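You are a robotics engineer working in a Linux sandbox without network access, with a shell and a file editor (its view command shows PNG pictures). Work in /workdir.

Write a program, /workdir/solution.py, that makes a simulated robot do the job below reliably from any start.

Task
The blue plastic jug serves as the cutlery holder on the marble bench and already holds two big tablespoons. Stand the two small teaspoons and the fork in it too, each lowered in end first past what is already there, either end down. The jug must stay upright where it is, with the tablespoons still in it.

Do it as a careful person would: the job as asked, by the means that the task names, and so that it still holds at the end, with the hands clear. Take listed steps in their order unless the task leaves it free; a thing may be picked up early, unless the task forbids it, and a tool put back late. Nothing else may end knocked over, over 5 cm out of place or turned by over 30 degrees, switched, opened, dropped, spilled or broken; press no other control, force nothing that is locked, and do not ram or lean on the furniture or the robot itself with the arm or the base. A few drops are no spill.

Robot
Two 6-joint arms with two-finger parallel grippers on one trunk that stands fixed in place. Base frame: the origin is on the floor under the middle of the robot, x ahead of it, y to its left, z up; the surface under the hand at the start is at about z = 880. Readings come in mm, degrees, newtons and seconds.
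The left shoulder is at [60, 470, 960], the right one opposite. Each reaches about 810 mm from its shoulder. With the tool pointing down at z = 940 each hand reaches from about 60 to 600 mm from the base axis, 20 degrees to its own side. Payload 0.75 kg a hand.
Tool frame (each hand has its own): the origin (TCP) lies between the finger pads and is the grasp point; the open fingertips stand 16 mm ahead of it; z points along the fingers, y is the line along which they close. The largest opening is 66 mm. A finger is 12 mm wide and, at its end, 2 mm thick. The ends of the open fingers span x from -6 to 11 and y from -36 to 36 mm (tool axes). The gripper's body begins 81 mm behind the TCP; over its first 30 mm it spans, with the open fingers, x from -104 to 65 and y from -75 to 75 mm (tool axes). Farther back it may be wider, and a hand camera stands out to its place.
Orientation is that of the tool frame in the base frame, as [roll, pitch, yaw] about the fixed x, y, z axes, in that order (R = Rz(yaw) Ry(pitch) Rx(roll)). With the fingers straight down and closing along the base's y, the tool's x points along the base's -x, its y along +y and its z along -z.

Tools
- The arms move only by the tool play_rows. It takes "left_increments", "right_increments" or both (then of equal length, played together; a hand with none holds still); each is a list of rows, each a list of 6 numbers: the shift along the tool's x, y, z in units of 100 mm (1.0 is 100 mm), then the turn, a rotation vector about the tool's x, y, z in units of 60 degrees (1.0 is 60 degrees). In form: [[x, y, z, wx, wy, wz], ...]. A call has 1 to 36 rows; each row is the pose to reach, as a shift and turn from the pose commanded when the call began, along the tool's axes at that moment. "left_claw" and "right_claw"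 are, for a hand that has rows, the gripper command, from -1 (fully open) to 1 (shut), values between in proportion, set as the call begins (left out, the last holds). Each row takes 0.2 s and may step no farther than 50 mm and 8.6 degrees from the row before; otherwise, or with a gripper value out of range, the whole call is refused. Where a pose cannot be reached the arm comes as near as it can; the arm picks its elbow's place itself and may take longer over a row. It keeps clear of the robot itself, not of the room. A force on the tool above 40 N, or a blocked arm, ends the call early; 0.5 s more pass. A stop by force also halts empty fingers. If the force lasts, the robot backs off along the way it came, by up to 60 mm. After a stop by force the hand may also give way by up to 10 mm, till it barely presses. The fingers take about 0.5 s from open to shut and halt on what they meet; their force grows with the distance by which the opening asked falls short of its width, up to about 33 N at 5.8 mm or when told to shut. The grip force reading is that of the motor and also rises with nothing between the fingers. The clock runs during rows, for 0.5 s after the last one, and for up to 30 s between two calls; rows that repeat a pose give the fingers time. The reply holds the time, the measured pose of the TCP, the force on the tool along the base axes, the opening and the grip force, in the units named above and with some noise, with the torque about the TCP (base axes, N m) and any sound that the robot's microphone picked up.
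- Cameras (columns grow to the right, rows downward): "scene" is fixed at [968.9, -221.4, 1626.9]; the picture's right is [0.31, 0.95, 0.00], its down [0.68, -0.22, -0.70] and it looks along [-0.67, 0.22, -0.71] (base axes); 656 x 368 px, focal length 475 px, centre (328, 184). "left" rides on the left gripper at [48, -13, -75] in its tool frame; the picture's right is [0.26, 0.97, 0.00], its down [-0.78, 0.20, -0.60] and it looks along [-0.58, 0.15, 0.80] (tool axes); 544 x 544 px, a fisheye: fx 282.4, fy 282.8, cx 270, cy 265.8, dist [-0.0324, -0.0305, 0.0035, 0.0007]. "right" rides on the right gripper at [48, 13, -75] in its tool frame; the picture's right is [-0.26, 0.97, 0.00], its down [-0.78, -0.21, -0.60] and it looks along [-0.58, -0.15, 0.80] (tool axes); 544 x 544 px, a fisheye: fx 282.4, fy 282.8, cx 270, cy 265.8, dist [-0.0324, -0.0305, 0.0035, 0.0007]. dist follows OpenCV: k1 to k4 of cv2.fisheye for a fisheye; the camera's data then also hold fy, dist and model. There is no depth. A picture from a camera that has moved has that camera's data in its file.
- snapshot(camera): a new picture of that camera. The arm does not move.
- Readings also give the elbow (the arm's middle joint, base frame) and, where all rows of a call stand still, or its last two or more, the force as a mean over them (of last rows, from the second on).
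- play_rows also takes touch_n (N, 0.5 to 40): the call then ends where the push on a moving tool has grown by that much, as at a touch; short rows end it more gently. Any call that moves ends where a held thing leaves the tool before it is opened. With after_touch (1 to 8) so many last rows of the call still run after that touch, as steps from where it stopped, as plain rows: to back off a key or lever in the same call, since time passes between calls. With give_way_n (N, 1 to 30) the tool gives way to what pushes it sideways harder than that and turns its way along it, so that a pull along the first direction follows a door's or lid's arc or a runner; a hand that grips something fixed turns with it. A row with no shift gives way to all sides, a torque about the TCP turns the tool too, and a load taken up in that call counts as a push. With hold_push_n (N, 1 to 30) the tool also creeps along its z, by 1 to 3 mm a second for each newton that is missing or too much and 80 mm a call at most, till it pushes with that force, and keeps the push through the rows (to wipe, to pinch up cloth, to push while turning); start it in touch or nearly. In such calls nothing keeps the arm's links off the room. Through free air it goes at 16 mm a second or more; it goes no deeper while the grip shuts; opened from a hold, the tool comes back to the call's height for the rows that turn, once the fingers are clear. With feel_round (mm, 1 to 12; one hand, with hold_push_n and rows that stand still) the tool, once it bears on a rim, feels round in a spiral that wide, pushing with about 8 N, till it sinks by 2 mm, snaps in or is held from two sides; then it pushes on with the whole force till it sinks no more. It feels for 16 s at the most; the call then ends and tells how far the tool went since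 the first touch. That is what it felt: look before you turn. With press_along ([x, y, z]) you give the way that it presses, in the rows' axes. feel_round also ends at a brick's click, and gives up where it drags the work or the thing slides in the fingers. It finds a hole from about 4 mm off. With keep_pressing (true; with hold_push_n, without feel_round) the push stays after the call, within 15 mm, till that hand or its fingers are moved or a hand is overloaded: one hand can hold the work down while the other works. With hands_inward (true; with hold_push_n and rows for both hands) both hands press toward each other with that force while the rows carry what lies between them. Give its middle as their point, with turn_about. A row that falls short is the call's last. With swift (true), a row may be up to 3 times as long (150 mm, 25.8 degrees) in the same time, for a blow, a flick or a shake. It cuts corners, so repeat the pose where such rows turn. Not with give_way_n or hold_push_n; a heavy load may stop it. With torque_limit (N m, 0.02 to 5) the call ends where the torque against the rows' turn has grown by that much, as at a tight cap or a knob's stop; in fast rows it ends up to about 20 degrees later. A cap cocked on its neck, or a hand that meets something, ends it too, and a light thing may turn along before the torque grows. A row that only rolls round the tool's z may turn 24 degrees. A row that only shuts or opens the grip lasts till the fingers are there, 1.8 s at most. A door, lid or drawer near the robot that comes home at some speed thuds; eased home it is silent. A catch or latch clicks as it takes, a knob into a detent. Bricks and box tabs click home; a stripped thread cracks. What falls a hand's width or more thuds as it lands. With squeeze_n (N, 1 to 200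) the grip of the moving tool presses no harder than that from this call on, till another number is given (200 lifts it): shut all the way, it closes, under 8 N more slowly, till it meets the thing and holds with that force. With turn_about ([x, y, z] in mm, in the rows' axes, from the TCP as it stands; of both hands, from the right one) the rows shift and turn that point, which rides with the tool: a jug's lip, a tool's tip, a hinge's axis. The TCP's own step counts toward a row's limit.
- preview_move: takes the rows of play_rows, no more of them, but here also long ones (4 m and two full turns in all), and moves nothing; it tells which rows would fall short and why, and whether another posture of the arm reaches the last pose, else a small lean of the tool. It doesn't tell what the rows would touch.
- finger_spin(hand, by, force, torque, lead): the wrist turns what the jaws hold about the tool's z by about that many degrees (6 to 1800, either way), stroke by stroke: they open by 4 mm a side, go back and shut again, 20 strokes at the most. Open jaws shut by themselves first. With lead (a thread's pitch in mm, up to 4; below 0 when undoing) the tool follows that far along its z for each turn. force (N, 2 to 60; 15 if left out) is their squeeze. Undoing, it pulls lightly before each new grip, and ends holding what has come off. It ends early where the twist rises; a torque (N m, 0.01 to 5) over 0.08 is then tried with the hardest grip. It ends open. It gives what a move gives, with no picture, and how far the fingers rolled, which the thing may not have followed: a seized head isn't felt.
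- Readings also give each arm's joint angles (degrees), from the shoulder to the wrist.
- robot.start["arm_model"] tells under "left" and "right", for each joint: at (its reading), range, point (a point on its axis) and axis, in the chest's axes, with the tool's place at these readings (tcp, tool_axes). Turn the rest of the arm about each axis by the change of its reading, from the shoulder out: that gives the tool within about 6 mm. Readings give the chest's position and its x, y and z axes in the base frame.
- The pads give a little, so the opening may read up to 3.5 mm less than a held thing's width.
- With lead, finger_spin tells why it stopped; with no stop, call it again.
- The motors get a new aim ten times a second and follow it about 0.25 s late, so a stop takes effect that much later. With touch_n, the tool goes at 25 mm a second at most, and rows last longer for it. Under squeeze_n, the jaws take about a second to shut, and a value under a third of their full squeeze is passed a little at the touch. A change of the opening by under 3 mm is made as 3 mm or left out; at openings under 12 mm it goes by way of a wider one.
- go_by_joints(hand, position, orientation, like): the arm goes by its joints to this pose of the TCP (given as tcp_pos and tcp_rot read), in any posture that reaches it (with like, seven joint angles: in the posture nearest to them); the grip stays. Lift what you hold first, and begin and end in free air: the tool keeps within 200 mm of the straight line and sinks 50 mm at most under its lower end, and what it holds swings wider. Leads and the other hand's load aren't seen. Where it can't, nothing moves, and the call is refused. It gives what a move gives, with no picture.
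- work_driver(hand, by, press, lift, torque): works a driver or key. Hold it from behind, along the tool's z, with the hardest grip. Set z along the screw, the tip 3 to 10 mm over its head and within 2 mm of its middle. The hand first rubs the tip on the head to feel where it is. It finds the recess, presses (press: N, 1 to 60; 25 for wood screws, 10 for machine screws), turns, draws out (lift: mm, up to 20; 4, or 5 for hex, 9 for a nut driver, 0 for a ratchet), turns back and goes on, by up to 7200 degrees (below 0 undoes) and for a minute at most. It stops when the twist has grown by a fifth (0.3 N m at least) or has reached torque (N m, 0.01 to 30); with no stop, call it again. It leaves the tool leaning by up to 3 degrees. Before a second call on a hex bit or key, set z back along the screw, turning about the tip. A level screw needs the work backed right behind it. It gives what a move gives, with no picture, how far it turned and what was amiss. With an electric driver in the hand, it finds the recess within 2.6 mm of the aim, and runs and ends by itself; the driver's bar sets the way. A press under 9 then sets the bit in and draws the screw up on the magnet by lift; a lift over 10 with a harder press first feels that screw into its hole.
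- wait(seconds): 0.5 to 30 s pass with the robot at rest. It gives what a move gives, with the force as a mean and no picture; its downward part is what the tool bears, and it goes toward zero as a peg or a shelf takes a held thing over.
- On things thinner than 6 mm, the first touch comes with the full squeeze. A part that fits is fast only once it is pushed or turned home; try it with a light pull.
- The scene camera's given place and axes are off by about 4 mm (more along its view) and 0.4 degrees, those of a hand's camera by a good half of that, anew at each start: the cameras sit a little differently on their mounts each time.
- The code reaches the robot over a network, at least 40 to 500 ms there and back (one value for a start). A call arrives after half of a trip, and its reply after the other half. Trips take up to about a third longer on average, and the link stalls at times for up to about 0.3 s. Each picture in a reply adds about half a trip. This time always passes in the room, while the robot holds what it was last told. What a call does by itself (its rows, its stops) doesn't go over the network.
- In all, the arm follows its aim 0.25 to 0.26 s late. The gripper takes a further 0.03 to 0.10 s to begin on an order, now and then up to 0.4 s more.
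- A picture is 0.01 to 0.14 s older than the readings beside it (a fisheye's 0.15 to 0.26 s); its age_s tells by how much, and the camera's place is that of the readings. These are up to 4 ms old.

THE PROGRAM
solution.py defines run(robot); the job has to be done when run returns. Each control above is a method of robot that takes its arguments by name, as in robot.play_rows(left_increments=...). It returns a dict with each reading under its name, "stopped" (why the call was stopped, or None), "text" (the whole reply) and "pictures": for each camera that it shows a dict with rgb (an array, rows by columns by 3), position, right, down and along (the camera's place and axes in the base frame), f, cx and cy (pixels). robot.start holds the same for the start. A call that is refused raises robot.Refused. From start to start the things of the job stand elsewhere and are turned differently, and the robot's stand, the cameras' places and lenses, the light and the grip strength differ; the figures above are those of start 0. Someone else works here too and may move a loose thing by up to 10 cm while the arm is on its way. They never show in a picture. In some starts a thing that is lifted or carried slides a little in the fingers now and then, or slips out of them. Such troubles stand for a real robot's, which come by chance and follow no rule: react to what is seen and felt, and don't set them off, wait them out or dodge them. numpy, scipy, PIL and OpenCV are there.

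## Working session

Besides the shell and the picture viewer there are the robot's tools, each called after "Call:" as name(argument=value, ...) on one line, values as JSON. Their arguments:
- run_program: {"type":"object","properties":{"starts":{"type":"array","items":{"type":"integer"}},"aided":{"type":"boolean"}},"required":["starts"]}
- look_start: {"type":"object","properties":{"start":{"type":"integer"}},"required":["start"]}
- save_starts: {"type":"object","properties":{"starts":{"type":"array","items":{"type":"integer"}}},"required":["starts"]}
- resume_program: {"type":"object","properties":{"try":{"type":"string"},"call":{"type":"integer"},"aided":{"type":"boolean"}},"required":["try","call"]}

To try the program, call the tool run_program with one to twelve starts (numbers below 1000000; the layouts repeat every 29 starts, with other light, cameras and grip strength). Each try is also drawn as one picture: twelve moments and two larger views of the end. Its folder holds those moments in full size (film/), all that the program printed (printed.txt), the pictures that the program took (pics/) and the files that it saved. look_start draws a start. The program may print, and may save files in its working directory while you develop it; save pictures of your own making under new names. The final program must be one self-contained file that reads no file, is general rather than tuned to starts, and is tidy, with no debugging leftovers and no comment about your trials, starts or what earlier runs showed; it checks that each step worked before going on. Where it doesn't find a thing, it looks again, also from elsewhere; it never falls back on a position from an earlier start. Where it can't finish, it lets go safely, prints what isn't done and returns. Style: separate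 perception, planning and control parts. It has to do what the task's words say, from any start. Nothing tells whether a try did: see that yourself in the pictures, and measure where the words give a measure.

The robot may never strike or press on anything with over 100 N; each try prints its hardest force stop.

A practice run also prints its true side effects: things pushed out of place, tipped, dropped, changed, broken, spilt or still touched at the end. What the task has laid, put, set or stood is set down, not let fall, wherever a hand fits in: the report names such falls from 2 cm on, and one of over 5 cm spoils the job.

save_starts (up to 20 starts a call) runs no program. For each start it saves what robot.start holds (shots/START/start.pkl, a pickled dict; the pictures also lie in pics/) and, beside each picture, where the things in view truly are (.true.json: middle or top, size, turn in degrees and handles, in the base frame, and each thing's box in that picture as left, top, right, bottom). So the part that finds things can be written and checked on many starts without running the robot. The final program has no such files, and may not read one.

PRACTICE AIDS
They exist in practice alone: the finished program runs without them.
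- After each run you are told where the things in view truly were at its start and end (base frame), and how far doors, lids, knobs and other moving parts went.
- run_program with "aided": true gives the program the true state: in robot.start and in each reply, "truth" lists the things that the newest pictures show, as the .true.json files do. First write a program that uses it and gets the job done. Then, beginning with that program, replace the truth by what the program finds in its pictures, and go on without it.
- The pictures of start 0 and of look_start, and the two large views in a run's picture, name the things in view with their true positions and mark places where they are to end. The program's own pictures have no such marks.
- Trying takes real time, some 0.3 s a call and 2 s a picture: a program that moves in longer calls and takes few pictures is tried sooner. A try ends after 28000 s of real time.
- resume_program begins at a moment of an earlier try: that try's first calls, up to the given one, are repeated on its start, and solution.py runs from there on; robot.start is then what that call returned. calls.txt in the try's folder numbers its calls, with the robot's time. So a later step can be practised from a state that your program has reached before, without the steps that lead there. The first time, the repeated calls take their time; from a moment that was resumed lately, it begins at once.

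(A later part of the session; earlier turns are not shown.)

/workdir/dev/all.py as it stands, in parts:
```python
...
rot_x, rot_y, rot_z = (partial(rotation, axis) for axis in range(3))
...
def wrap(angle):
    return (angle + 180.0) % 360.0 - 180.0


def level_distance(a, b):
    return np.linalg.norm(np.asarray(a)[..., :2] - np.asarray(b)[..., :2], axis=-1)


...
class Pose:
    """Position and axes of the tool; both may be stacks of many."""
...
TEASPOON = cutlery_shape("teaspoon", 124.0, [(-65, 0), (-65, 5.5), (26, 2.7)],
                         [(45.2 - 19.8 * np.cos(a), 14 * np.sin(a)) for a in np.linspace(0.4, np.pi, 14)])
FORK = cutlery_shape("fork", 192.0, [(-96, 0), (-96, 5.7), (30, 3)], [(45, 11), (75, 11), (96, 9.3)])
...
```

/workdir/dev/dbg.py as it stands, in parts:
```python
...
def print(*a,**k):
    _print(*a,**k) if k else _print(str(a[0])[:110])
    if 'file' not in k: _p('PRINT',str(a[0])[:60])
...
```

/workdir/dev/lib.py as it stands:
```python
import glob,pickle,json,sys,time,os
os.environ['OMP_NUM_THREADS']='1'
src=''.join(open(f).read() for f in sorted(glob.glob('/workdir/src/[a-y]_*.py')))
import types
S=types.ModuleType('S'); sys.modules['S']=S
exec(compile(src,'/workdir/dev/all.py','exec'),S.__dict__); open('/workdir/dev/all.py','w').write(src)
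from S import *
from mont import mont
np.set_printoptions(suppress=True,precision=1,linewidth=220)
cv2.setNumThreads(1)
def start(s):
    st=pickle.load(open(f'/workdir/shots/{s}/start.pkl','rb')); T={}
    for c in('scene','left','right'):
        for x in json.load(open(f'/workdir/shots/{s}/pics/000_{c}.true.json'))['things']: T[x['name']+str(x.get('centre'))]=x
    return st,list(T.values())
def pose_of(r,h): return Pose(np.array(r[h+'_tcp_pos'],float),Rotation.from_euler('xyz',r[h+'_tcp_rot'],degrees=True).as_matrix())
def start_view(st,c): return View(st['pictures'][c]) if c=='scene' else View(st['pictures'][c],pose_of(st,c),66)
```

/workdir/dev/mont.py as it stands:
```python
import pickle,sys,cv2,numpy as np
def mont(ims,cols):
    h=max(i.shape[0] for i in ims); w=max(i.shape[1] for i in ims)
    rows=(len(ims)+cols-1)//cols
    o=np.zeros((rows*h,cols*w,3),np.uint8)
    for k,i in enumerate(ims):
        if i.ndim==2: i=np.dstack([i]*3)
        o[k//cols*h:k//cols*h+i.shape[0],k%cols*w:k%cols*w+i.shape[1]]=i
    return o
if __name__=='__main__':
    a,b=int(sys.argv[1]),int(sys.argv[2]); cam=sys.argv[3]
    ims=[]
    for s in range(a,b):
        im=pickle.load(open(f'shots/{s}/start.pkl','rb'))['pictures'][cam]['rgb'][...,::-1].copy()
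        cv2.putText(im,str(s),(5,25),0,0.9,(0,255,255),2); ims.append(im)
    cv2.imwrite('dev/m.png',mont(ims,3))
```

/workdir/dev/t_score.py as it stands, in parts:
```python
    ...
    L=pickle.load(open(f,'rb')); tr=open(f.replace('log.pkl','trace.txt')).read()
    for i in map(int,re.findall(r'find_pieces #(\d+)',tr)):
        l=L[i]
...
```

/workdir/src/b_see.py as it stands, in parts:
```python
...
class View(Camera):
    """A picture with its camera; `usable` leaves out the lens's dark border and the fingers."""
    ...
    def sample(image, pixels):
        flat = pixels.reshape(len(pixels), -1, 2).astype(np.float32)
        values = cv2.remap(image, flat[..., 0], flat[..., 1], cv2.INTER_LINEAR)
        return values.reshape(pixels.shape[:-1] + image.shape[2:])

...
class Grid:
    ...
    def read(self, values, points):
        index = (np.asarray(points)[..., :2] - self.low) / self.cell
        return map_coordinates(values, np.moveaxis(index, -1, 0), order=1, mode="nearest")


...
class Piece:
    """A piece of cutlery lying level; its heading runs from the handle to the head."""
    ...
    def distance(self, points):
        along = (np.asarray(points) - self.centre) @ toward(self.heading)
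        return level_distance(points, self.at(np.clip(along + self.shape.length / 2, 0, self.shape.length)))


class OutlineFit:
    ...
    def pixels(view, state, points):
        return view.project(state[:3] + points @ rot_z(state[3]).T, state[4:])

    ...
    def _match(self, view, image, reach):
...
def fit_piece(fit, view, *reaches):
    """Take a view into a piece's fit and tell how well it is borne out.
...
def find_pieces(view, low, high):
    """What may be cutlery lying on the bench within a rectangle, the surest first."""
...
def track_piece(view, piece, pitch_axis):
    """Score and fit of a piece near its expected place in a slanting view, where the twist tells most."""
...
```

```bash
cd /workdir; cat src/m_control.py src/p_job.py; cat dev/dbg.py dev/build.sh dev/t_over.py
```

```text
# ----------------------------------------------------------------------------------------------
# Control
# ----------------------------------------------------------------------------------------------

JOINT_GRAIN = 0.12


class Setback(Exception):
    """A step did not work; the job can go on from a fresh look."""


class Arm:
    """Moves one arm along joint paths, aiming ahead of each joint by the lag that its friction causes."""

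    def __init__(self, robot, hand):
        self.robot, self.hand, self.reading = robot, hand, robot.start
        self.kinematics = Kinematics(robot.start, hand)
        camera = (robot.start["pictures"][hand]["position"] - self.pose.position) @ self.pose.axes
        self.body = Body(self.kinematics, camera)
        self.rest_joints = self.kinematics.solve(Pose(self.kinematics.shoulder + [230, 0, 200], leaning_tool(0, 0)))
        self.aim = self.joints
        self.lag = np.outer([-1, 1], [0.3, 0.95, 0.6, 0.3, 0.35, 0.3])

    @property
    def pose(self):
        axes = Rotation.from_euler("xyz", self.reading[self.hand + "_tcp_rot"], degrees=True).as_matrix()
        return Pose(np.array(self.reading[self.hand + "_tcp_pos"], float), axes)

    @property
    def joints(self):
        return np.delete(np.array(self.reading[self.hand + "_joint angles"], float), 2)

    @property
    def width(self):
        return self.reading[self.hand + "_gripper_width"]

    def look(self):
        return View(self.robot.snapshot(camera=self.hand)["pictures"][self.hand], self.pose, self.width)

    def reset_aim(self):
        """Make the commanded pose known again by commanding the one that the arm has."""
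        self.aim = self.joints
        pose = self.kinematics.pose(self.aim)
        try:
            self.reading = self.robot.go_by_joints(
                hand=self.hand, position=pose.position.tolist(),
                orientation=Rotation.from_matrix(pose.axes).as_euler("xyz", degrees=True).tolist(),
                like=list(self.reading[self.hand + "_joint angles"]))
        except self.robot.Refused:
            self.aim = self.joints

    def rear_up(self):
        """Lift the hand from wherever it starts by leaning the whole arm back."""
        self.follow(joint_path(self.kinematics, [self.joints, self.joints - [0, 12, 0, 0, 0, 0]], 30.0), free=False)
        self.reset_aim()

    def follow(self, path, free=True):
        """Play a joint path; in free air, what is left of the error corrects the lag."""
        start, stretch, aims = self.joints, np.zeros(6), []
        ahead = self.aim - start
        for joints, step in zip(path, np.diff(np.vstack([start, path]), axis=0)):
            stretch = np.where(step * stretch < 0, step, stretch + step)
            ahead = np.where(np.abs(stretch) > JOINT_GRAIN, np.where(stretch > 0, self.lag[1], self.lag[0]), ahead)
            aims.append(joints + ahead)
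        self._play(np.array(aims + aims[-1:]))
        fell_short = (path[-1] - self.joints) * stretch > 0
        went_one_way = np.isclose(stretch, path[-1] - start) & (np.abs(self.joints - start) > JOINT_GRAIN)
        telling = (np.abs(stretch) > 1.5) | (np.abs(stretch) > JOINT_GRAIN) & (fell_short | went_one_way)
        for joint in np.flatnonzero(telling & free):
            self.lag[int(stretch[joint] > 0), joint] = np.clip((self.aim - self.joints)[joint], -2.5, 2.5)

    def _play(self, aims):
        if not (self.kinematics.slack(aims) > -MIN_WRIST_BEND + 1).all():
            raise Setback(f"the {self.hand} arm cannot reach that far")
        aims = within_row_limits(self.kinematics, np.vstack([self.aim, aims]))
        while len(aims):
            start, poses = self.kinematics.pose(self.aim), self.kinematics.pose(aims[:36])
            swings = turn_vector(start.axes.T @ poses.axes)
            count = np.argmax(np.r_[np.linalg.norm(swings, axis=1), 180] > 120)
            rows = np.c_[(poses.position - start.position) @ start.axes / 100, swings / 60][:count]
            self.aim, aims = aims[count - 1], aims[count:]
            self._send(rows.tolist())

    def _send(self, rows, **more):
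        try:
            self.reading = self.robot.play_rows(**{self.hand + "_increments": rows}, **more)
            trouble = self.reading["stopped"] or next((key for key in self.reading if "out of reach" in key), None)
        except self.robot.Refused as refusal:
            trouble = str(refusal)
        if trouble:
            self.reset_aim()
            raise Setback(f"the {self.hand} arm stopped: {trouble}")

    def go(self, goal, room):
        corners = plan_route(self.body, room, self.joints, goal)
        if corners is None:
            raise Setback(f"there is no clear way for the {self.hand} arm")
        self.follow(joint_path(self.kinematics, corners, 32.0 if self.body.hold is None else 24.0))

    def slide(self, pose, step=12.0, free=True):
        """Move the tool straight to a pose."""
        self.follow(self.kinematics.line(self.kinematics.pose(self.joints), pose, step), free)

    def come_down(self, pose):
        """Bring the tool to just above a pose, with every joint already sliding the way that leads down."""
        for height in (32.0, 22.0, 14.0):
            if height == 32.0 or self.pose.position[2] > pose.position[2] + height + 2.0:
                self.slide(pose.shifted(height * UP), 8.0)

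    def touch_down(self, pose, give=14.0):
        """Lower the tool step by step until something holds it back, then take most of the push off.

        The joints stick and slip, so only a lag beyond those that the tool has lately made up counts.
        """
        def height():
            return self.pose.position[2] - pose.position[2]

        def aim_at(goal):
            self._play(np.array([self.kinematics.solve(pose.shifted(goal * UP)) + lead] * 2))

        lead = self.aim - self.kinematics.solve(pose.shifted(height() * UP))
        lag, free_lag = 0.0, 4.5
        for goal in np.arange(height() - 2.0, -give, -2.0):
            aim_at(goal)
            earlier, lag = lag, height() - goal
            if lag < earlier + 0.8:
                free_lag = max(free_lag - 1.2, earlier, lag)
            elif lag > free_lag + 3.3:
                aim_at(goal + lag - free_lag - 1.0)
                return

    def withdraw(self):
        """Draw the open fingers back along themselves, then up as far as the arm reaches."""
        back, up = way_out(self.pose)
        path = np.r_[self.kinematics.line(self.pose, back, 7.0), self.kinematics.line(back, up, 10.0)]
        self.follow(path[:max(1, np.argmin(np.r_[self.kinematics.slack(path) > -2, False]))], free=False)

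    def grip(self, opening, rows=4):
        self._send([[0.0] * 6] * rows, **{self.hand + "_claw": 1 - 2 * opening / FULL_OPENING})
        self.body.opening = opening or self.width

    def let_go(self):
        self.grip(RELEASE_OPENING, rows=5)
        self.body.hold = None

    def holds(self):
        return self.body.hold is not None and 2.5 < self.width < 16.0

    def check_hold(self):
        if not self.holds():
            raise Setback(f"the {self.body.hold.shape.name} is not in the fingers")


# ----------------------------------------------------------------------------------------------
# The job
# ----------------------------------------------------------------------------------------------

class Job:
    MAX_MOVES = 20

    def __init__(self, robot):
        self.robot = robot
        self.arms = {hand: Arm(robot, hand) for hand in ("left", "right")}
        self.room = Room()
        self.missing = Counter({TEASPOON: 2, FORK: 1})
        self.searched_out = set()
        self.hints = []
        self.parked = set()
        self.taken_from = None
        self.restaged = 0
        self.failures = Counter()

    # Looking

    def park(self, *hands):
        for hand in set(hands or self.arms) - self.parked:
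            arm = self.arms[hand]
            arm.go(arm.rest_joints, self.room)
            self.parked.add(hand)

    def use(self, hand):
        """The arm to work with, once the other one is out of its way."""
        self.park(*(set(self.arms) - {hand}))
        self.parked.discard(hand)
        return self.arms[hand]

    def look(self, plan):
        """A view from whichever arm has the better plan for it, or None if neither has one."""
        plans = [(found[0] + 0.5 * (hand in self.parked), hand, found[1]) for hand, arm in self.arms.items()
                 if (found := plan(replace(arm.body, opening=FULL_OPENING), self.room, arm.joints))]
        if not plans:
            return None
        _, hand, joints = min(plans, key=lambda found: found[0])
        arm = self.use(hand)
        arm.go(joints, self.room)
        if arm.body.opening < FULL_OPENING:
            arm.grip(FULL_OPENING)
        view = arm.look()
        self.room.take_in(view)
        return view

    def look_at_scene(self):
        """Find the jug, the bare bench and likely pieces with the fixed camera."""
        self.park()
        view = View(self.robot.snapshot(camera="scene")["pictures"]["scene"])
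        self.room.note_jug(find_jug(view))
        self.room.take_in(view)
        self.hints = [piece for piece in find_pieces(view, *REACHED_AREA) if self.room.may_hold(piece)]

    def look_into_jug(self):
        """Find the rim, and the sectors that the handle and the cutlery take up."""
        for sideways_cost in (1.0, 0.1):
            view = self.room.jug and self.look(partial(plan_jug_look, sideways_cost=sideways_cost))
            rim = view and fit_rim(view, self.room.jug.rim, 120)
            if rim:
                self.room.note_jug(np.r_[rim.centre[:2], BENCH_Z])
                jug = self.room.jug
                if not jug.added:
                    jug.set_sectors(stem_sectors(view, rim), handle_sectors(view, rim))
                jug.occupied = occupied_sectors(view, rim)
                return
            self.look_at_scene()
            for target in self.room.sweep():
                if self.room.jug is None and (view := self.look(partial(plan_bench_look, target=target))):
                    self.room.note_jug(find_jug(view))
        raise Setback("the jug's rim was not found")

    def look_for(self, shape, target, slants=(0.0, 170.0)):
        """Look for a shape round a place, from above and then from the side, where the glare falls elsewhere."""
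        for slant in slants:
            view = self.look(partial(plan_bench_look, target=target, slant=slant))
            seen = [] if view is None else find_pieces(view, target - 210, target + 210)
            seen = [piece for piece in seen if piece.score > SURE_SCORE and self.room.may_hold(piece)]
            self.room.note_pieces(seen, target)
            if seen := [piece for piece in seen if piece.shape is shape]:
                return min(seen, key=lambda piece: level_distance(piece.centre, target))
        return None

    def search(self, shape, everywhere):
        """A piece of this shape, just seen from close by; None if there is none."""
        known = [piece.centre for piece in self.room.pieces if piece.shape is shape]
        hinted = [hint.centre for hint in self.hints if hint.shape is shape and hint.score > 0.35][:3]
        places = known + hinted + (self.room.sweep() if everywhere else [])
        for index, target in enumerate(places):
            if any(level_distance(target, earlier) < 40 for earlier in places[:index]):
                continue
            piece = self.look_for(shape, target) if index < len(known + hinted) else self.look_for(shape, target, [0])
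            if piece and level_distance(piece.centre, target) > 110:
                piece = self.look_for(shape, piece.centre)
            if piece:
                return piece
        return None

    def next_piece(self):
        """The piece to work on, teaspoons first; None once a last look finds the bench clear of them."""
        for shape in self.missing:
            if self.missing[shape] > 0 and shape not in self.searched_out:
                if piece := self.search(shape, everywhere=True):
                    return piece
                self.searched_out.add(shape)
        self.look_at_scene()
        self.hints = [hint for hint in self.hints if hint.score > 0.45]
        return next(filter(None, (self.search(shape, everywhere=False) for shape in self.missing)), None)

    # Handling

    def take(self, arm, piece, grasp):
        """Come down on the piece, correcting by the hand's camera, pinch it and lift it."""
        arm.grip(GRASP_OPENING, rows=1)
        above = grasp.look_pose(piece.centre, piece.heading, LOOK_HEIGHTS[0])
        arm.go(arm.kinematics.solve(above), self.room)
        score, fit = track_piece(arm.look(), piece, above.axes[:, 1])
        if score < 0.42 or level_distance(fit.centre, piece.centre) > 45:
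            raise Setback(f"the {piece.shape.name} is not where it was")
        arm.slide(grasp.look_pose(fit.centre, fit.heading, LOOK_HEIGHTS[1]).untwisted(fit.twist), 16.0)
        if fit_piece(fit, arm.look(), (14.0, 8.0, 4.0, 2.5, 2.0)) < 0.25:
            raise Setback(f"the {piece.shape.name} was lost from view")
        pose = grasp.pose(fit.centre, fit.heading).untwisted(fit.twist)
        arm.come_down(pose)
        arm.touch_down(pose)
        if grasp.roll:
            arm.grip(ROLLED_OPENING)
            arm.touch_down(pose)
        self.room.note_pieces([], piece.centre, within=1.0)
        arm.body.hold, self.taken_from = grasp.hold(), fit.piece
        arm.grip(0.0, rows=6)
        arm.slide(pose.shifted(45 * UP), 8.0, free=False)
        arm.check_hold()

    def lay_down(self, arm, spot):
        """Set what the arm holds down on the bench and leave it."""
        pose = arm.body.hold.grasp.pose(spot.centre, spot.heading)
        arm.go(arm.kinematics.solve(pose.shifted(45 * UP)), self.room)
        arm.check_hold()
        arm.come_down(pose)
        arm.touch_down(pose)
        arm.let_go()
        self.room.note_pieces([spot], spot.centre, within=1.0)
        arm.slide(pose.shifted(60 * UP), free=False)

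    def choose_placing(self, arm):
        placing = plan_placing(arm.body, self.room, arm.body.hold)
        if placing is None:
            raise Setback(f"there is no way into the jug for the {arm.body.hold.shape.name}")
        return placing

    def carry_to_jug(self, arm):
        """Hang what the arm holds over the jug; returns its way in and the rim as this hand sees it."""
        body, placing = arm.body, self.choose_placing(arm)
        entry = placing.joints(body, self.room.jug.rim, ENTRY_HEIGHT)
        for sideways_cost, travel_cost in ((0.1, 1 / 15), (1.0, 1 / 100)):
            if look := plan_jug_look(body, self.room, entry, sideways_cost, travel_cost):
                arm.go(look[1], self.room)
                if rim := fit_rim(arm.look(), self.room.jug.rim, 30):
                    break
        else:
            raise Setback("the jug is not where it was")
        arm.go(placing.joints(body, rim.centre, ENTRY_HEIGHT), self.room)
        arm.check_hold()
        if body.hold.shape is TEASPOON and abs(pivot := find_pivot(arm.look(), arm.pose, body.hold)) > 1:
            body.hold = body.hold.pivoted(pivot)
            placing = self.choose_placing(arm)
            arm.go(placing.joints(body, rim.centre, ENTRY_HEIGHT), self.room)
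        return placing, rim.piece

    def lower_into_jug(self, arm, placing, rim):
        """Lower what the arm holds to the jug's floor, steering by the rim."""
        fit = OutlineFit(rim, DESCENT_SPREAD)
        for start, stop in zip(DESCENT_STOPS, DESCENT_STOPS[1:]):
            view = arm.look()
            fit.add(view, blue_excess(view), (24.0, 12.0, 6.0, 3.0, 2.0))
            heights = np.r_[np.linspace(start, stop, int((start - stop) / 8) + 2)[1:], 0.0]
            way = placing.joints(arm.body, fit.centre, heights, fit.twist)
            arm.follow(way[:-1])
            arm.check_hold()
        arm.touch_down(arm.kinematics.pose(way[-1]), give=18.0)
        arm.check_hold()

    def stand_in_jug(self, arm):
        """Stand what the arm holds in the jug, and see that it leans on the wall there."""
        jug, shape = self.room.jug, arm.body.hold.shape
        placing, rim = self.carry_to_jug(arm)
        self.lower_into_jug(arm, placing, rim)
        arm.let_go()
        before = jug.occupied
        jug.add(placing.resting(shape, placing.side))
        arm.withdraw()
        self.look_into_jug()
        side = new_side(before, jug.occupied, placing.side)
        if side is None:
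            raise Setback(f"the {shape.name} does not show in the jug")
        if abs(wrap(side - placing.side)) > 15:
            jug.replace_last(placing.resting(shape, side))
        self.missing[shape] -= 1
        print(f"A {shape.name} stands in the jug.")

    def empty_hands(self):
        """Lay what is still held back where it was taken from."""
        for hand, arm in self.arms.items():
            if arm.holds():
                self.lay_down(self.use(hand), self.taken_from)
            elif arm.body.hold is not None:
                arm.let_go()

    def work_on(self, piece):
        bodies = {hand: arm.body for hand, arm in self.arms.items()}
        move = plan_move(bodies, self.room, piece, 3.0 * (1 + self.restaged), self.failures)
        if move is None:
            raise Setback(f"the {piece.shape.name} cannot be taken where it lies")
        arm = self.use(move.hand)
        self.failures[move.hand, move.grasp] += 1
        self.take(arm, piece, move.grasp)
        if move.spot is None:
            self.stand_in_jug(arm)
            self.restaged = 0
        else:
            self.lay_down(arm, move.spot)
            self.restaged += 1
        self.failures[move.hand, move.grasp] -= 1

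    def work(self):
        self.room.note_jug(find_jug(View(self.robot.start["pictures"]["scene"])))
        for arm in self.arms.values():
            arm.rear_up()
        troubled = True
        for _ in range(self.MAX_MOVES):
            try:
                if troubled:
                    self.empty_hands()
                    self.look_at_scene()
                    self.look_into_jug()
                    troubled = False
                piece = self.next_piece()
                if piece is None:
                    break
                self.work_on(piece)
            except Setback as setback:
                print(f"Setback: {setback}.")
                troubled = True

    def finish(self):
        """Leave the hands empty and clear, and say what is not done."""
        for step in (self.empty_hands, self.park):
            try:
                step()
            except Setback as setback:
                print(f"Setback: {setback}.")
        undone = [f"{count} {shape.name}" for shape, count in self.missing.items() if count > 0]
        print("Not seen to stand in the jug: " + " and ".join(undone) + "." if undone else "All three are in the jug.")


def run(robot):
    job = Job(robot)
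    try:
        job.work()
    finally:
        job.finish()


# ---- development wrappers (never part of the final file) ----
import pickle, time, traceback
np.set_printoptions(suppress=True, precision=1, linewidth=220)
_L=[]; _F=open('trace.txt','w'); _T={'truth':None,'t':0}
def _p(*a):
    print(f"[{_T['t']:5.0f}]",*a,file=_F,flush=True)
class _Robot:
    def __init__(s,r): s.r=r; s.start=r.start; s.Refused=r.Refused; s.n=0
    def __getattr__(s,k):
        def f(**kw):
            o=getattr(s.r,k)(**kw); s.n+=1; _T['t']=o.get('time_s',_T['t'])
            if o.get('truth') is not None: _T['truth']=o['truth']
            x=[(a,o[a]) for a in o if 'sound' in a or 'heard' in a or 'micro' in a]
            if x or o.get('stopped'): _p('  call',s.n,k,'STOP',str(o.get('stopped'))[:90],x)
            if k=='snapshot':
                c=kw['camera']; a=_J.arms.get(c)
                _L.append(dict(n=s.n,cam=c,pic=o['pictures'][c],pose=(a.pose.position,a.pose.axes) if a else None,width=a.width if a else None,q=a.joints if a else None,truth=o.get('truth'),tag=traceback.extract_stack()[-3].name))
            return o
        return f
def _near(p):
    T=[t for t in _T['truth'] or [] if t['name'] in('teaspoon','fork')]
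    return min(T,key=lambda t:np.linalg.norm(np.array(t['centre'])-p),default=None)
def _wrap(owner,name,show):
    g=globals(); f=g[name] if owner is None else getattr(owner,name)
    def w(*a,**k):
        t=time.process_time(); r=f(*a,**k); m=show(r,*a,**k)
        if m is not None: _p(name,m,f'({time.process_time()-t:.1f}s)' if time.process_time()-t>2 else '')
        return r
    if owner is None: g[name]=w
    else: setattr(owner,name,w)
_ps=lambda p:f'{p.shape.name[0]}({p.centre[0]:.0f},{p.centre[1]:.0f},{wrap(p.heading):.0f}){p.score:.2f}'
_wrap(None,'find_pieces',lambda r,*a:f'#{len(_L)-1} '+' '.join(map(_ps,r[:4])))
_wrap(None,'track_piece',lambda r,*a:f'#{len(_L)-1} {r[0]:.2f} {r[1] and r[1].state}')
_wrap(None,'fit_rim',lambda r,v,near,reach:f'#{len(_L)-1} {r and (r.centre,r.centre-near,r.twist)}')
_wrap(None,'plan_move',lambda r,*a,**k:r and f'{r.hand} c{r.cost:.1f} from{r.grasp.from_end:.0f} lean{r.grasp.lean} spin{r.grasp.spin} roll{r.grasp.roll} '+(_ps(r.spot) if r.spot else ''))
_wrap(Jug,'set_sectors',lambda r,s,a,b:None if a.all() else f'stems {SECTORS[a].astype(int).tolist()[::2]} handle {SECTORS[b]}')
def _held(arm,tag):
    h=arm.body.hold
    if _T['truth'] is None or h is None: return
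    if traceback.extract_stack()[-3].name=='lay_down': return
    if traceback.extract_stack()[-3].name=='lower_into_jug' and arm.pose.place(h.foot[None])[0,2]-884>16: return
    _J.robot.snapshot(camera=arm.hand); _L[-1]['tag']=tag; _L[-1]['grasp']=(h.shape.name,h.grasp.from_end,h.grasp.lean,h.grasp.spin,h.grasp.roll)
    c=arm.pose.place(h.at([h.shape.solid_length/2]))[0]; d=arm.pose.axes@h.axes[:,0]; t=_near(c)
    A=arm.pose.axes@h.axes; J=[x['top'] for x in _T['truth'] if x['name']=='jug']
    _p(f'   held #{len(_L)-1} w',arm.width,'model',c,'true-model',t and np.array(t['centre'])-c,t and f"dyaw{wrap(t['yaw']-heading_of(-A[:,1])):.0f} dtilt{t['tilt']-np.degrees(np.arccos(A[2,2])):.0f} {t['foot_top_z']}",'jug',J and J[0][:2])
def _grip(r,arm,opening,rows=4):
    return f'{arm.hand} {opening} -> {arm.width} F{arm.reading[arm.hand+"_gripper_force"]} at {arm.pose.position} {arm.reading[arm.hand+"_ft_force"]} q{arm.joints.round()}' if rows>4 else None
_wrap(Arm,'grip',_grip)
_wrap(None,'new_side',lambda r,*a:f'{r}')
_td=Arm.touch_down; _pl=Arm._play; _S=[]; _R=[]
def _play(arm,aims):
    _pl(arm,aims); r=arm.reading; h=arm.hand
    _R.append(dict(t=_T['t'],who=[f.name for f in traceback.extract_stack()[-7:-1]],aim=arm.aim.copy(),q=arm.joints,p=arm.pose.position,F=r[h+'_ft_force'],T=r[h+'_wrist_torque'],h=h,lag=arm.lag.copy(),pa=arm.kinematics.pose(arm.aim).position))
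    _S.append((arm.pose.position.copy(),arm.reading[arm.hand+'_ft_force'][2]))
Arm._play=_play
def _touch(arm,pose,**k):
    _S[:]=[(arm.pose.position.copy(),arm.reading[arm.hand+'_ft_force'][2])]
    try: _td(arm,pose,**k)
    finally:
        z=np.array([p[2] for p,_ in _S])-pose.position[2]
        _p('touch_down err',arm.pose.position-pose.position,f'from {_S[0][0]-pose.position}')
        _p('  steps',' '.join(f'{a:.1f}' for a in -np.diff(z)),'| F',' '.join(f'{f:.0f}' for _,f in _S))
Arm.touch_down=_touch
_wrap(None,'find_pivot',lambda r,*a:f'#{len(_L)-1} {r}')
_oa=OutlineFit.add
def _add(s,view,im,*a):
    r=_oa(s,view,im,*a)
    if traceback.extract_stack()[-2].name=='lower_into_jug': _p(f'  rim #{len(_L)-1}',s.centre,s.twist,f'{np.nansum(r):.0f}/{np.isfinite(r).sum()}')
    return r
OutlineFit.add=_add
_ch=Arm.check_hold
def _check(arm): _held(arm,'check'); _ch(arm)
Arm.check_hold=_check
_wrap(None,'fit_piece',lambda r,fit,v,*a:f'mid #{len(_L)-1} {r:.2f} {fit.state}' if a else None)
_rs=Placing.resting
def _rest(s,sh,side): _p('placed',s.foot,'side',side,'swing',s.swing,f'c{s.cost:.1f}'); return _rs(s,sh,side)
Placing.resting=_rest
_print=print
def print(*a,**k):
    _print(*a,**k) if k else _print(str(a[0])[:110])
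    if 'file' not in k: _p('PRINT',str(a[0])[:60])
def run(robot):
    global _J
    _J=Job(_Robot(robot))
    try: _J.work()
    finally:
        _J.finish()
        _p('calls',_J.robot.n); pickle.dump(_L,open('log.pkl','wb')); pickle.dump(_R,open('steps.pkl','wb'))

def _injug():
    T=_T['truth'] or []; J=[x['top'] for x in T if x['name']=='jug']
    if not J: return
    for t in T:
        d=np.array(t.get('centre',[0,0,0]))-J[0]
        if t['name'] in('teaspoon','fork','tablespoon') and np.hypot(*d[:2])<110:
            _p('   in jug',t['name'],f"r{np.hypot(*d[:2]):.0f} side{heading_of(d)%360:.0f} z{t['centre'][2]:.0f} {t['foot_top_z']} tilt{t['tilt']}")
_wrap(Job,'look_into_jug',lambda r,s:_injug())
#!/bin/bash
# usage: build.sh [extra files appended]
cd /workdir; cat src/[a-y]_*.py "$@" > solution.py; python3 -m py_compile solution.py && wc -l solution.py; rm -rf __pycache__
from lib import *
ims=[]
for a in sys.argv[1:]:
    if '_' in a: L=pickle.load(open(f'/workdir/runs/{a}/log.pkl','rb')); name=a; continue
    l=L[int(a)]; P=Pose(*l['pose']); v=View(l['pic'],P,l['width'])
    T=[t for t in l['truth'] if t['name'] in('teaspoon','fork') and t['centre'][2]<890]
    t=min(T,key=lambda t:level_distance(t['centre'],P.position+60*P.axes[:,2])); p=Piece(TEASPOON if t['name']=='teaspoon' else FORK,np.array(t['centre']),t['yaw']+90)
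    s,fit=track_piece(v,p,P.axes[:,1]); im=cv2.resize(l['pic']['rgb'][:300,122:422,::-1],None,fx=2,fy=2,interpolation=cv2.INTER_CUBIC)
    for st,c in((fit.state,(0,0,255)),(np.r_[p.centre,p.heading,0,0,0],(0,160,0))):
        for x in fit.pixels(v,st,p.shape.points): cv2.circle(im,tuple(((x-[122,0]+.5)*2).astype(int)),1,c,-1)
    sup=fit._match(v,cv2.GaussianBlur(v.grey,(0,0),.7),2.)[1]; print(name,a,s,[round(float(np.nanmean(sup[p.shape.parts==k])),2) for k in range(5)],fit.state)
    cv2.putText(im,f'{name} {a} {s:.2f}',(5,18),0,.5,(0,255,255),1); ims.append(im)
cv2.imwrite('m.png',mont(ims,2))
```

```bash
cd /workdir/dev; cat lib.py; cat t_track.py; cat t_score3.py; ls ../runs | tail -30; cat sum.py
```

```text
import glob,pickle,json,sys,time,os
os.environ['OMP_NUM_THREADS']='1'
src=''.join(open(f).read() for f in sorted(glob.glob('/workdir/src/[a-y]_*.py')))
import types
S=types.ModuleType('S'); sys.modules['S']=S
exec(compile(src,'/workdir/dev/all.py','exec'),S.__dict__); open('/workdir/dev/all.py','w').write(src)
from S import *
from mont import mont
np.set_printoptions(suppress=True,precision=1,linewidth=220)
cv2.setNumThreads(1)
def start(s):
    st=pickle.load(open(f'/workdir/shots/{s}/start.pkl','rb')); T={}
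    for c in('scene','left','right'):
        for x in json.load(open(f'/workdir/shots/{s}/pics/000_{c}.true.json'))['things']: T[x['name']+str(x.get('centre'))]=x
    return st,list(T.values())
def pose_of(r,h): return Pose(np.array(r[h+'_tcp_pos'],float),Rotation.from_euler('xyz',r[h+'_tcp_rot'],degrees=True).as_matrix())
def start_view(st,c): return View(st['pictures'][c]) if c=='scene' else View(st['pictures'][c],pose_of(st,c),66)
from lib import *
import re
out=[]
for a in sys.argv[1:]:
  for f in sorted(glob.glob(f'/workdir/runs/{a}*/log.pkl')):
    L=pickle.load(open(f,'rb')); tr=open(f.replace('log.pkl','trace.txt')).read()
    for i,old in re.findall(r'track_piece #(\d+) (\S+)',tr):
        i=int(i); l=L[i]; P=Pose(*l['pose']); v=View(l['pic'],P,l['width'])
        if float(old)>float(os.environ.get("TH",.62)): continue
        T=[t for t in l['truth'] if t['name'] in('teaspoon','fork') and t['centre'][2]<890]
        t=min(T,key=lambda t:level_distance(t['centre'],P.position+60*P.axes[:,2])); p=Piece(TEASPOON if t['name']=='teaspoon' else FORK,np.array(t['centre'])+[8,-6,0],t['yaw']+92)
        s,fit=track_piece(v,p,P.axes[:,1]); o=f'{f[18:-8]} #{i} {old}->{s:.2f} {fit.centre-t["centre"]}'
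        if L[i+1]['tag']=='take':
            l=L[i+1]; s=fit_piece(fit,View(l['pic'],Pose(*l['pose']),l['width']),(14.,8.,4.,2.5,2.)); o+=f' mid {s:.2f} {fit.centre-t["centre"]} {fit.twist}'
        print(o)
from lib import *
O=pickle.load(open('score2.pkl','rb'))
from t_plan import start
edge={}
def ev(name,fn):
    T={};F=[];Ot=[]
    for o in O:
        sh=TEASPOON if o['n']=='teaspoon' else FORK; s=fn(o,sh)
        if o['kind']=='T':
            if o['off']<190: k=(o['r'],o['i'],o['n'],round(o['c'][0]/60),round(o['c'][1]/60)); T[k]=max(T.get(k,0),s)
        elif o['kind']=='F': F.append((s,o['r'][4:],o['i'],o['n'][0],o['c'][:2].round().tolist(),o['h']))
    t=np.array(list(T.values())); F.sort(reverse=True)
    print(name,len(t),'true pct 2,5,10,25,50',(100*np.percentile(t,[2,5,10,25,50])).round(),'false top',(100*np.array([f[0] for f in F])[[0,1,2,5,10,20,50]]).round())
    return T,F
ev('base',lambda o,sh:outline_score(sh,o['sup']))
def glare(o,sh,k=.96,v=.3):
    sup=np.where((o['outer']>k*o['top'])&~(o['sup']>v),v,o['sup']); return outline_score(sh,sup)
for k in(.97,.94):
    for v in(.3,.5): T,F=ev(f'glare{k},{v}',lambda o,sh:glare(o,sh,k,v))
def bright(o,sh,k=.94,v=.5):
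    sup=np.where((o['outer']>k*o['top'])&~(o['sup']>v)&(sh.parts>1),v,o['sup'])
    return outline_score(sh,sup)
T,F=ev('head only',bright)
print(F[:12]); print(sorted((round(v,2),k[0][4:],k[1],k[2]) for k,v in T.items())[:14])
print('----')
sc=lambda o:glare(o,TEASPOON if o['n']=='teaspoon' else FORK,.94,.5)
for kind in 'TF':
    X=[o for o in O if o['kind']==kind and sc(o)>.42 and (kind=='F' or o['off']<230)]
    for name,f in(('outer p15',lambda o:np.percentile(o['outer'],15)/o['top']),('inner p25',lambda o:np.percentile(o['inner'],25)/o['top']),('nan',lambda o:np.isnan(o['sup']).mean())):
        print(kind,len(X),name,(100*np.percentile([f(o) for o in X],[0,2,10,25,50,75,90,100])).round())
def full(o,sh):
    return glare(o,sh,.94,.5)*min(1,np.percentile(o['outer'],15)/o['top']/.5)*min(1,np.percentile(o['inner'],25)/o['top']/.8)
T,F=ev('full',full); print([(round(float(f[0]),2),*f[1:]) for f in F[:8]])
009_start23
009_start25
009_start38
009_start7
010_start0
010_start17
010_start9
011_start5
012_start5
013_start0
013_start5
013_start9
014_start0
015_start0
016_start0
016_start2
016_start5
016_start9
017_start0
017_start2
017_start5
017_start9
018_start0
018_start1
018_start10
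018_start3
018_start4
018_start6
018_start7
018_start8
import sys,re,glob
for d in sorted(glob.glob(f'/workdir/runs/{sys.argv[1]}_*'),key=lambda d:int(d.split('start')[1])):
    L=open(d+'/trace.txt').read().replace('[ ','[').split('\n'); out=[]; blocks=[]; prev=False; held=None
    for l in L:
        if 'in jug' in l:
            if not prev: blocks.append([])
            m=re.search(r'in jug (\w+) r(\d+) side(\d+) z(\d+) \[(\d+)\.0, (\d+)',l); blocks[-1].append((m[1],*map(int,m.groups()[1:])))
        prev='in jug' in l
        if 'held #' in l: held=l
        if 'find_pivot' in l: piv=l.split()[-1]
        if 'plan_move' in l: piv=''
        if 'touch_down err' in l: err=float(re.search(r'err \[([^\]]*)\]',l)[1].split()[2])
        if 'placed' in l and '4.' in l and held:
            m=re.search(r'dyaw(\S+) dtilt(\S+) \[(\d+)',held); f=[float(x) for x in re.search(r'placed \[([^\]]*)\]',l)[1].split()]
            out.append(f"r{(f[0]**2+f[1]**2)**.5:.0f} p{piv} "+(f"dt{m[2]} z{int(m[3])-884}" if m else '?')+f" e{err:.0f}"); held=None
        if 'Setback' in l: out.append('!'+l.split('Setback: ')[1][4:40])
        if 'heard' in l: out.append('SOUND '+l.split('heard')[1][3:20])
    print(d.split('start')[1],'|'.join(out))
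    if blocks:
        import math
        xy=lambda b:(b[1]*math.cos(math.radians(b[2])),b[1]*math.sin(math.radians(b[2])))
        T=lambda B:sorted([b for b in B if b[0]=='tablespoon'],key=lambda b:b[3])
        print('    end:',' '.join(f'{b[0][0]}{b[3]}' for b in blocks[-1] if b[0]!='tablespoon'),'T moved',[round(math.dist(xy(a),xy(b))) for a,b in zip(T(blocks[0]),T(blocks[-1]))],L[-2].strip())
```

```bash
cd /workdir/dev; cat > t_all.py <<'EOF'
from lib import *
import re
mode=sys.argv[1]
def parts(fit,view):
    shape=fit.shape
    sup=fit._match(view,cv2.GaussianBlur(view.grey,(0,0),.7),2.)[1]; shown=np.isfinite(sup)
    points = shape.points + np.multiply.outer([-1.5, 2.5], shape.normals)
    inside, outside = view.sample(view.grey, fit.pixels(view, fit.state, points)) / view.white
    return np.array([np.nanmean(sup[shape.parts==k]) if shown[shape.parts==k].any() else np.nan for k in range(5)]+[np.percentile(inside[shown],30),np.percentile(outside[shown],30)])*100
for a in sys.argv[2:]:
  for f in sorted(glob.glob(f'/workdir/runs/{a}*/log.pkl')):
    L=pickle.load(open(f,'rb')); tr=open(f.replace('log.pkl','trace.txt')).read()
    if mode=='track':
      for i,old in re.findall(r'track_piece #(\d+) (\S+)',tr):
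        i=int(i); l=L[i]; P=Pose(*l['pose']); v=View(l['pic'],P,l['width'])
        T=[t for t in l['truth'] if t['name'] in('teaspoon','fork') and t['centre'][2]<890]
        if not T: continue
        t=min(T,key=lambda t:level_distance(t['centre'],P.position+60*P.axes[:,2])); p=Piece(TEASPOON if t['name']=='teaspoon' else FORK,np.array(t['centre'])+[8,-6,0],t['yaw']+92)
        s,fit=track_piece(v,p,P.axes[:,1]); o=f'{f[18:-8]} #{i} {t["name"][0]} {old}->{s:.2f} {parts(fit,v).round()}'
        if L[i+1]['tag']=='take':
            l=L[i+1]; v=View(l['pic'],Pose(*l['pose']),l['width']); s=fit_piece(fit,v,(14.,8.,4.,2.5,2.)); o+=f' mid {s:.2f} {parts(fit,v).round()} {(fit.centre-t["centre"]).round()}'
        print(o,flush=True)
EOF
(python3 t_all.py track 017 018_start0 018_start1 > /tmp/a.txt &  python3 t_all.py track 018_start3 018_start4 018_start6 018_start7 018_start8 > /tmp/b.txt; wait); cat /tmp/a.txt /tmp/b.txt
```

```text
start0 #3 t 0.79->0.66 [92. 92. 70. 87. 94. 88. 41.] mid 0.47 [91. 86. 58. 75. 92. 74. 35.] [-4.  0. -1.]
start0 #16 t 0.67->0.45 [88. 89. 84. 48. 93. 83. 33.] mid 0.39 [84. 85. 84. 36. 94. 78. 33.] [ 2. -2.  1.]
start0 #45 f 0.91->0.85 [93. 94. 88. 92. 77. 84. 51.] mid 0.61 [89. 90. 82. 77. 79. 68. 43.] [ 7.  3. -4.]
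start0 #49 f 0.86->0.76 [88. 86. 86. 87. 65. 79. 57.] mid 0.58 [71. 84. 75. 71. 50. 73. 60.] [-4. -0. -4.]
start0 #55 f 0.84->0.77 [85. 84. 86. 85. 69. 80. 58.] mid 0.65 [81. 84. 84. 81. 53. 76. 58.] [-3. -0. -5.]
start2 #3 t 0.83->0.82 [84. 82. 80. 83. 91. 99. 57.] mid 0.74 [84. 87. 61. 77. 90. 99. 54.] [ 1. -1.  2.]
start2 #7 t 0.67->0.68 [76. 87. 53. 80. 92. 95. 66.] mid 0.46 [28. 81. 42. 63. 83. 80. 56.] [-1.  3. -3.]
start2 #20 t 0.81->0.83 [89. 85. 78. 83. 94. 99. 61.] mid 0.77 [79. 82. 72. 77. 92. 90. 50.] [-2.  3. -3.]
start2 #39 f 0.82->0.78 [81. 89. 85. 89. 69. 91. 63.] mid 0.67 [68. 91. 77. 86. 52. 97. 66.] [ 3.  4. -8.]
start5 #3 t 0.79->0.77 [81. 87. 67. 88. 94. 95. 55.] mid 0.61 [75. 79. 51. 75. 94. 88. 47.] [4. 3. 0.]
start5 #16 t 0.48->0.62 [82. 85. 65. 24. 92. 95. 55.] mid 0.54 [52. 45. 54. 37. 90. 99. 81.] [-5.  1. -2.]
start5 #29 f 0.72->0.73 [87. 85. 63. 70. 94. 83. 55.] mid 0.57 [89. 76. 37. 48. 91. 80. 57.] [4. 2. 1.]
start9 #3 t 0.82->0.69 [94. 82. 77. 87. 76. 94. 43.] mid 0.58 [90. 70. 75. 81. 85. 92. 38.] [-0. -1. -4.]
start9 #7 t 0.81->0.81 [83. 91. 75. 75. 94. 93. 51.] mid 0.57 [78. 82. 47. 60. 91. 93. 46.] [17.  4. 13.]
start9 #22 t 0.78->0.79 [87. 86. 90. 81. 87. 98. 52.] mid 0.55 [67. 85. 69. 66. 41. 99. 48.] [ 6.  5. -0.]
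start9 #26 t 0.59->0.61 [85. 90. 81. 36. 84. 98. 52.] mid 0.58 [83. 78. 67. 27. 84. 99. 49.] [-2. 13.  0.]
start9 #40 f 0.86->0.87 [91. 93. 86. 84. 92. 92. 54.] mid 0.82 [93. 92. 76. 78. 78. 97. 50.] [10.  5. -2.]
start0 #3 t 0.80->0.67 [91. 92. 69. 86. 95. 89. 42.] mid 0.49 [89. 86. 62. 81. 91. 74. 35.] [-4.  0. -0.]
start0 #16 t 0.68->0.46 [90. 88. 88. 47. 93. 83. 34.] mid 0.33 [81. 84. 84. 33. 93. 75. 30.] [ 2. -2.  2.]
start0 #29 f 0.91->0.88 [91. 93. 90. 91. 83. 91. 52.] mid 0.77 [91. 91. 83. 83. 85. 80. 45.] [ 4.  2. -5.]
start0 #33 f 0.85->0.63 [84. 68. 81. 81. 54. 80. 53.] mid 0.58 [65. 63. 77. 73. 50. 78. 53.] [-3.  8. -4.]
start1 #3 t 0.78->0.77 [80. 89. 68. 80. 95. 90. 52.] mid 0.43 [67. 79. 33. 78. 93. 77. 41.] [ 7. -2.  9.]
start1 #16 t 0.80->0.77 [92. 87. 86. 66. 87. 95. 55.] mid 0.73 [94. 91. 84. 56. 85. 92. 52.] [2. 8. 2.]
start1 #20 t 0.55->0.58 [90. 89. 86. 28. 91. 94. 50.] mid 0.43 [81. 85. 80. 21. 88. 90. 41.] [1. 6. 6.]
start1 #33 f 0.59->0.63 [55. 79. 66. 51. 95. 96. 80.] mid 0.58 [43. 73. 44. 51. 89. 98. 79.] [ 9.  8. -3.]
start10 #3 t 0.84->0.83 [ 91.  83.  85.  83.  80. 100.  50.] mid 0.74 [ 90.  84.  82.  88.  84. 100.  44.] [2. 7. 3.]
start10 #7 t 0.73->0.65 [91. 86. 83. 60. 93. 96. 44.] mid 0.46 [81. 84. 84. 35. 90. 86. 38.] [6. 2. 8.]
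start10 #20 t 0.24->0.52 [ 50.  36.  18.  10.  86. 100.  82.]
start10 #24 t 0.36->0.59 [78. 66. 23. 15. 90. 99. 73.]
start10 #33 t 0.46->0.64 [ 86.  82.  39.  21.  90. 100.  55.] mid 0.46 [ 42.  27.  13.   6.  87. 100.  81.] [6. 5. 8.]
start10 #43 t 0.82->0.69 [ 85.  81.  90.  87.  52. 100.  63.] mid 0.80 [ 83.  79.  80.  78.  80. 100.  57.] [4. 6. 2.]
start10 #52 t 0.51->0.67 [ 93.  90.  48.  26.  88. 100.  53.] mid 0.54 [ 64.  49.  19.  10.  83. 100.  68.] [6. 5. 8.]
start10 #65 f 0.84->0.85 [93. 86. 87. 80. 92. 98. 68.] mid 0.80 [90. 84. 76. 75. 96. 97. 60.] [ 1. -0. -7.]
start3 #3 t 0.85->0.85 [85. 93. 82. 83. 83. 89. 61.] mid 0.65 [80. 87. 78. 53. 74. 77. 51.] [ 2. -1. -0.]
start3 #7 t 0.57->0.60 [90. 89. 77. 26. 87. 95. 47.] mid 0.51 [91. 85. 60.  9. 70. 90. 47.] [-11.   3.  -1.]
start3 #22 t 0.71->0.74 [72. 71. 86. 74. 82. 98. 68.] mid 0.72 [66. 69. 83. 81. 87. 97. 59.] [4. 0. 2.]
start3 #26 t 0.54->0.57 [88. 81. 51. 24. 90. 98. 59.] mid 0.57 [66. 62. 18. 17. 88. 98. 64.] [ 2. -6.  5.]
start3 #54 f 0.72->0.74 [ 90.  93.  71.  80.  89. 100.  62.] mid 0.74 [ 87.  90.  57.  75.  89. 100.  59.] [ 0.  0. -0.]
start4 #3 t 0.72->0.73 [93. 88. 87. 80. 87. 97. 50.] mid 0.83 [93. 84. 80. 80. 89. 99. 50.] [ 3.  2. 10.]
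start4 #7 t 0.47->0.64 [ 89.  82.  61.  19.  90. 100.  55.] mid 0.53 [85. 84. 80. 17. 88. 96. 43.] [-9. -4.  2.]
start4 #20 t 0.63->0.53 [93. 91. 91. 41. 93. 87. 40.] mid 0.48 [88. 89. 89. 39. 89. 83. 37.] [-5. -8.  2.]
start4 #33 f 0.44->0.62 [72. 78. 40. 19. 93. 99. 74.] mid 0.51 [42. 51.  3. 18. 90. 99. 80.] [-0. 13. -5.]
start4 #38 f 0.36->0.59 [ 61.  65.  23.  18.  91. 100.  79.]
start4 #50 f 0.48->0.65 [81. 86. 47. 23. 92. 97. 65.] mid 0.52 [64. 60.  6. 21. 91. 99. 74.] [-0. 12. -5.]
start6 #3 t 0.68->0.57 [90. 89. 85. 44. 92. 93. 43.] mid 0.36 [84. 87. 86. 30. 89. 75. 33.] [-6. -5.  4.]
start6 #15 t 0.69->0.63 [90. 89. 86. 54. 85. 88. 44.] mid 0.46 [85. 86. 85. 44. 89. 75. 38.] [-6. -5.  5.]
start6 #28 f 0.85->0.86 [96. 92. 89. 78. 94. 94. 61.] mid 0.77 [93. 89. 86. 64. 88. 99. 67.] [4. 1. 5.]
start7 #4 t 0.77->0.73 [92. 91. 87. 66. 90. 96. 47.] mid 0.59 [90. 87. 78. 47. 89. 91. 44.] [ 1. -1.  3.]
start7 #8 t 0.83->0.69 [88. 90. 76. 79. 95. 90. 42.] mid 0.46 [55. 71. 46. 62. 93. 84. 41.] [-5.  3.  3.]
start7 #21 t 0.78->0.78 [89. 82. 71. 89. 80. 98. 64.] mid 0.79 [90. 81. 75. 77. 76. 98. 60.] [-9. -1.  1.]
start7 #25 t 0.66->0.57 [91. 89. 88. 41. 89. 86. 44.] mid 0.45 [84. 85. 86. 28. 87. 75. 42.] [ 3. -4.  0.]
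start7 #55 f 0.73->0.57 [70. 86. 81. 84. 30. 88. 70.] mid 0.54 [56. 86. 68. 83. 33. 89. 70.] [-6.  4. -8.]
start8 #7 t 0.66->0.63 [82. 87. 74. 44. 84. 98. 78.] mid 0.55 [73. 81. 55. 36. 80. 88. 67.] [-4. -2.  2.]
start8 #37 f 0.87->0.88 [93. 88. 87. 86. 87. 95. 63.] mid 0.83 [90. 84. 79. 85. 88. 98. 66.] [-3.  9.  0.]
```

```bash
cd /workdir/dev; cat > t_nadir.py <<'EOF'
from lib import *
import re
out=[]
for a in sys.argv[2:]:
  for f in sorted(glob.glob(f'/workdir/runs/{a}*/log.pkl')):
    L=pickle.load(open(f,'rb')); tr=open(f.replace('log.pkl','trace.txt')).read()
    for i in re.findall(r'find_pieces #(\d+)',tr):
        i=int(i); l=L[i]
        if l['cam']=='scene' or l['truth'] is None: continue
        P=Pose(*l['pose']); v=View(l['pic'],P,l['width'])
        c=v.position+v.axes[2]*0; d=P.axes@rot_y(-13)[:,2]; target=v.position+d*(880-v.position[2])/d[2]
        T=[t for t in l['truth'] if t['name'] in('teaspoon','fork') and t['centre'][2]<890]
        found=find_pieces(v,target-210,target+210); row=[]
        for t in T:
            off=level_distance(t['centre'],target)
            m=[p for p in found if p.shape.name==t['name'] and level_distance(p.centre,t['centre'])<30 and abs(wrap(p.heading-t['yaw']-90))<15]
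            if off<170: out.append(('T',m[0].score if m else 0,f[14:-8],i,t['name'],off))
            found=[p for p in found if not any(p is q for q in m)]
        for p in found:
            near=min([Piece(FORK if t['name']=='fork' else TEASPOON,np.array(t['centre']),t['yaw']+90).distance(p.centre) for t in T],default=999)
            out.append(('F',p.score,f[14:-8],i,p.shape.name,near,p.centre.round().tolist()))
pickle.dump(out,open(sys.argv[1],'wb'))
EOF
time (python3 t_nadir.py /tmp/a.pkl 017 018_start0 018_start1  &  python3 t_nadir.py /tmp/b.pkl 018_start3 018_start4 018_start6 018_start7 018_start8; wait); python3 - <<'EOF'
import pickle,numpy as np
O=pickle.load(open('/tmp/a.pkl','rb'))+pickle.load(open('/tmp/b.pkl','rb'))
T=sorted([o for o in O if o[0]=='T'],key=lambda o:o[1]); F=sorted([o for o in O if o[0]=='F'],key=lambda o:-o[1])
print(len(T),np.percentile([o[1] for o in T],[2,5,10,25,50,75]).round(2))
for o in T[:16]: print('T %.2f'%o[1],o[2:5],'%.0f'%o[5])
for o in F[:12]: print('F %.2f'%o[1],o[2:5],'%.0f'%o[5],o[6])
EOF
```

```text
111 [0.   0.   0.   0.52 0.64 0.78]
T 0.00 ('017_start0', 37, 'fork') 163
T 0.00 ('017_start9', 2, 'teaspoon') 134
T 0.00 ('017_start9', 6, 'teaspoon') 95
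T 0.00 ('017_start9', 19, 'teaspoon') 96
T 0.00 ('018_start10', 2, 'teaspoon') 133
T 0.00 ('018_start10', 19, 'teaspoon') 21
T 0.00 ('018_start10', 32, 'teaspoon') 28
T 0.00 ('018_start10', 39, 'teaspoon') 28
T 0.00 ('018_start3', 2, 'teaspoon') 168
T 0.00 ('018_start4', 43, 'fork') 34
T 0.00 ('018_start7', 7, 'teaspoon') 162
T 0.00 ('018_start7', 48, 'fork') 149
T 0.36 ('018_start10', 48, 'teaspoon') 29
T 0.36 ('018_start10', 27, 'teaspoon') 29
T 0.36 ('018_start10', 29, 'teaspoon') 30
T 0.36 ('018_start10', 37, 'teaspoon') 28
F 0.73 ('018_start8', 5, 'teaspoon') 17 [381.0, 324.0, 884.0]
F 0.73 ('018_start8', 23, 'teaspoon') 17 [383.0, 324.0, 884.0]
F 0.48 ('017_start0', 38, 'teaspoon') 16 [488.0, -329.0, 884.0]
F 0.46 ('018_start10', 37, 'fork') 139 [246.0, 291.0, 884.0]
F 0.46 ('017_start5', 41, 'fork') 999 [774.0, 383.0, 884.0]
F 0.45 ('017_start9', 19, 'fork') 218 [651.0, 424.0, 884.0]
F 0.45 ('018_start10', 46, 'fork') 161 [247.0, 300.0, 884.0]
F 0.44 ('018_start10', 48, 'fork') 159 [250.0, 301.0, 884.0]
F 0.43 ('018_start10', 40, 'fork') 385 [237.0, 557.0, 884.0]
F 0.43 ('018_start10', 2, 'teaspoon') 178 [716.0, 344.0, 884.0]
F 0.42 ('017_start5', 15, 'fork') 236 [340.0, 633.0, 884.0]
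F 0.42 ('018_start10', 6, 'teaspoon') 180 [617.0, 339.0, 884.0]
real	2m47.258s
user	5m14.517s
sys	0m0.509s
```

```bash
cd /workdir; python3 - <<'EOF'
import pickle,numpy as np,cv2,sys
sys.path.insert(0,'dev')
from mont import mont
ims=[]
for r,i in [('018_start8',5),('018_start10',19),('017_start9',6),('018_start4',43),('018_start10',27),('017_start9',19)]:
    l=pickle.load(open(f'runs/{r}/log.pkl','rb'))[i]
    im=np.ascontiguousarray(l['pic']['rgb'][...,::-1]); cv2.putText(im,f'{r} {i}',(5,18),0,.6,(0,255,255),1); ims.append(im)
    print(r,i,[(t['name'],t['centre'],t['yaw']) for t in l['truth'] if t['name'] in('teaspoon','fork')])
cv2.imwrite('dev/m.png',mont(ims,3))
EOF
```

```text
018_start8 5 [('teaspoon', [413.0, 310.0, 883.0], 96.0), ('teaspoon', [390.0, 218.0, 883.0], 145.0), ('fork', [471.0, -228.0, 884.0], 59.0)]
018_start10 19 [('teaspoon', [396.0, 202.0, 883.0], -74.0), ('teaspoon', [484.0, 6.0, 945.0], 21.0), ('fork', [396.0, -235.0, 884.0], -36.0)]
017_start9 6 [('teaspoon', [397.0, 311.0, 883.0], -46.0), ('teaspoon', [500.0, 315.0, 883.0], -154.0), ('fork', [522.0, -82.0, 884.0], -135.0)]
018_start4 43 [('teaspoon', [403.0, 59.0, 944.0], 82.0), ('teaspoon', [383.0, 76.0, 945.0], 141.0), ('fork', [342.0, -265.0, 884.0], -113.0)]
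018_start10 27 [('teaspoon', [396.0, 202.0, 883.0], -74.0), ('teaspoon', [484.0, 6.0, 945.0], 21.0), ('fork', [396.0, -235.0, 884.0], -36.0)]
017_start9 19 [('teaspoon', [397.0, 311.0, 883.0], -46.0), ('teaspoon', [499.0, 142.0, 945.0], 66.0), ('fork', [522.0, -82.0, 884.0], -135.0)]
```

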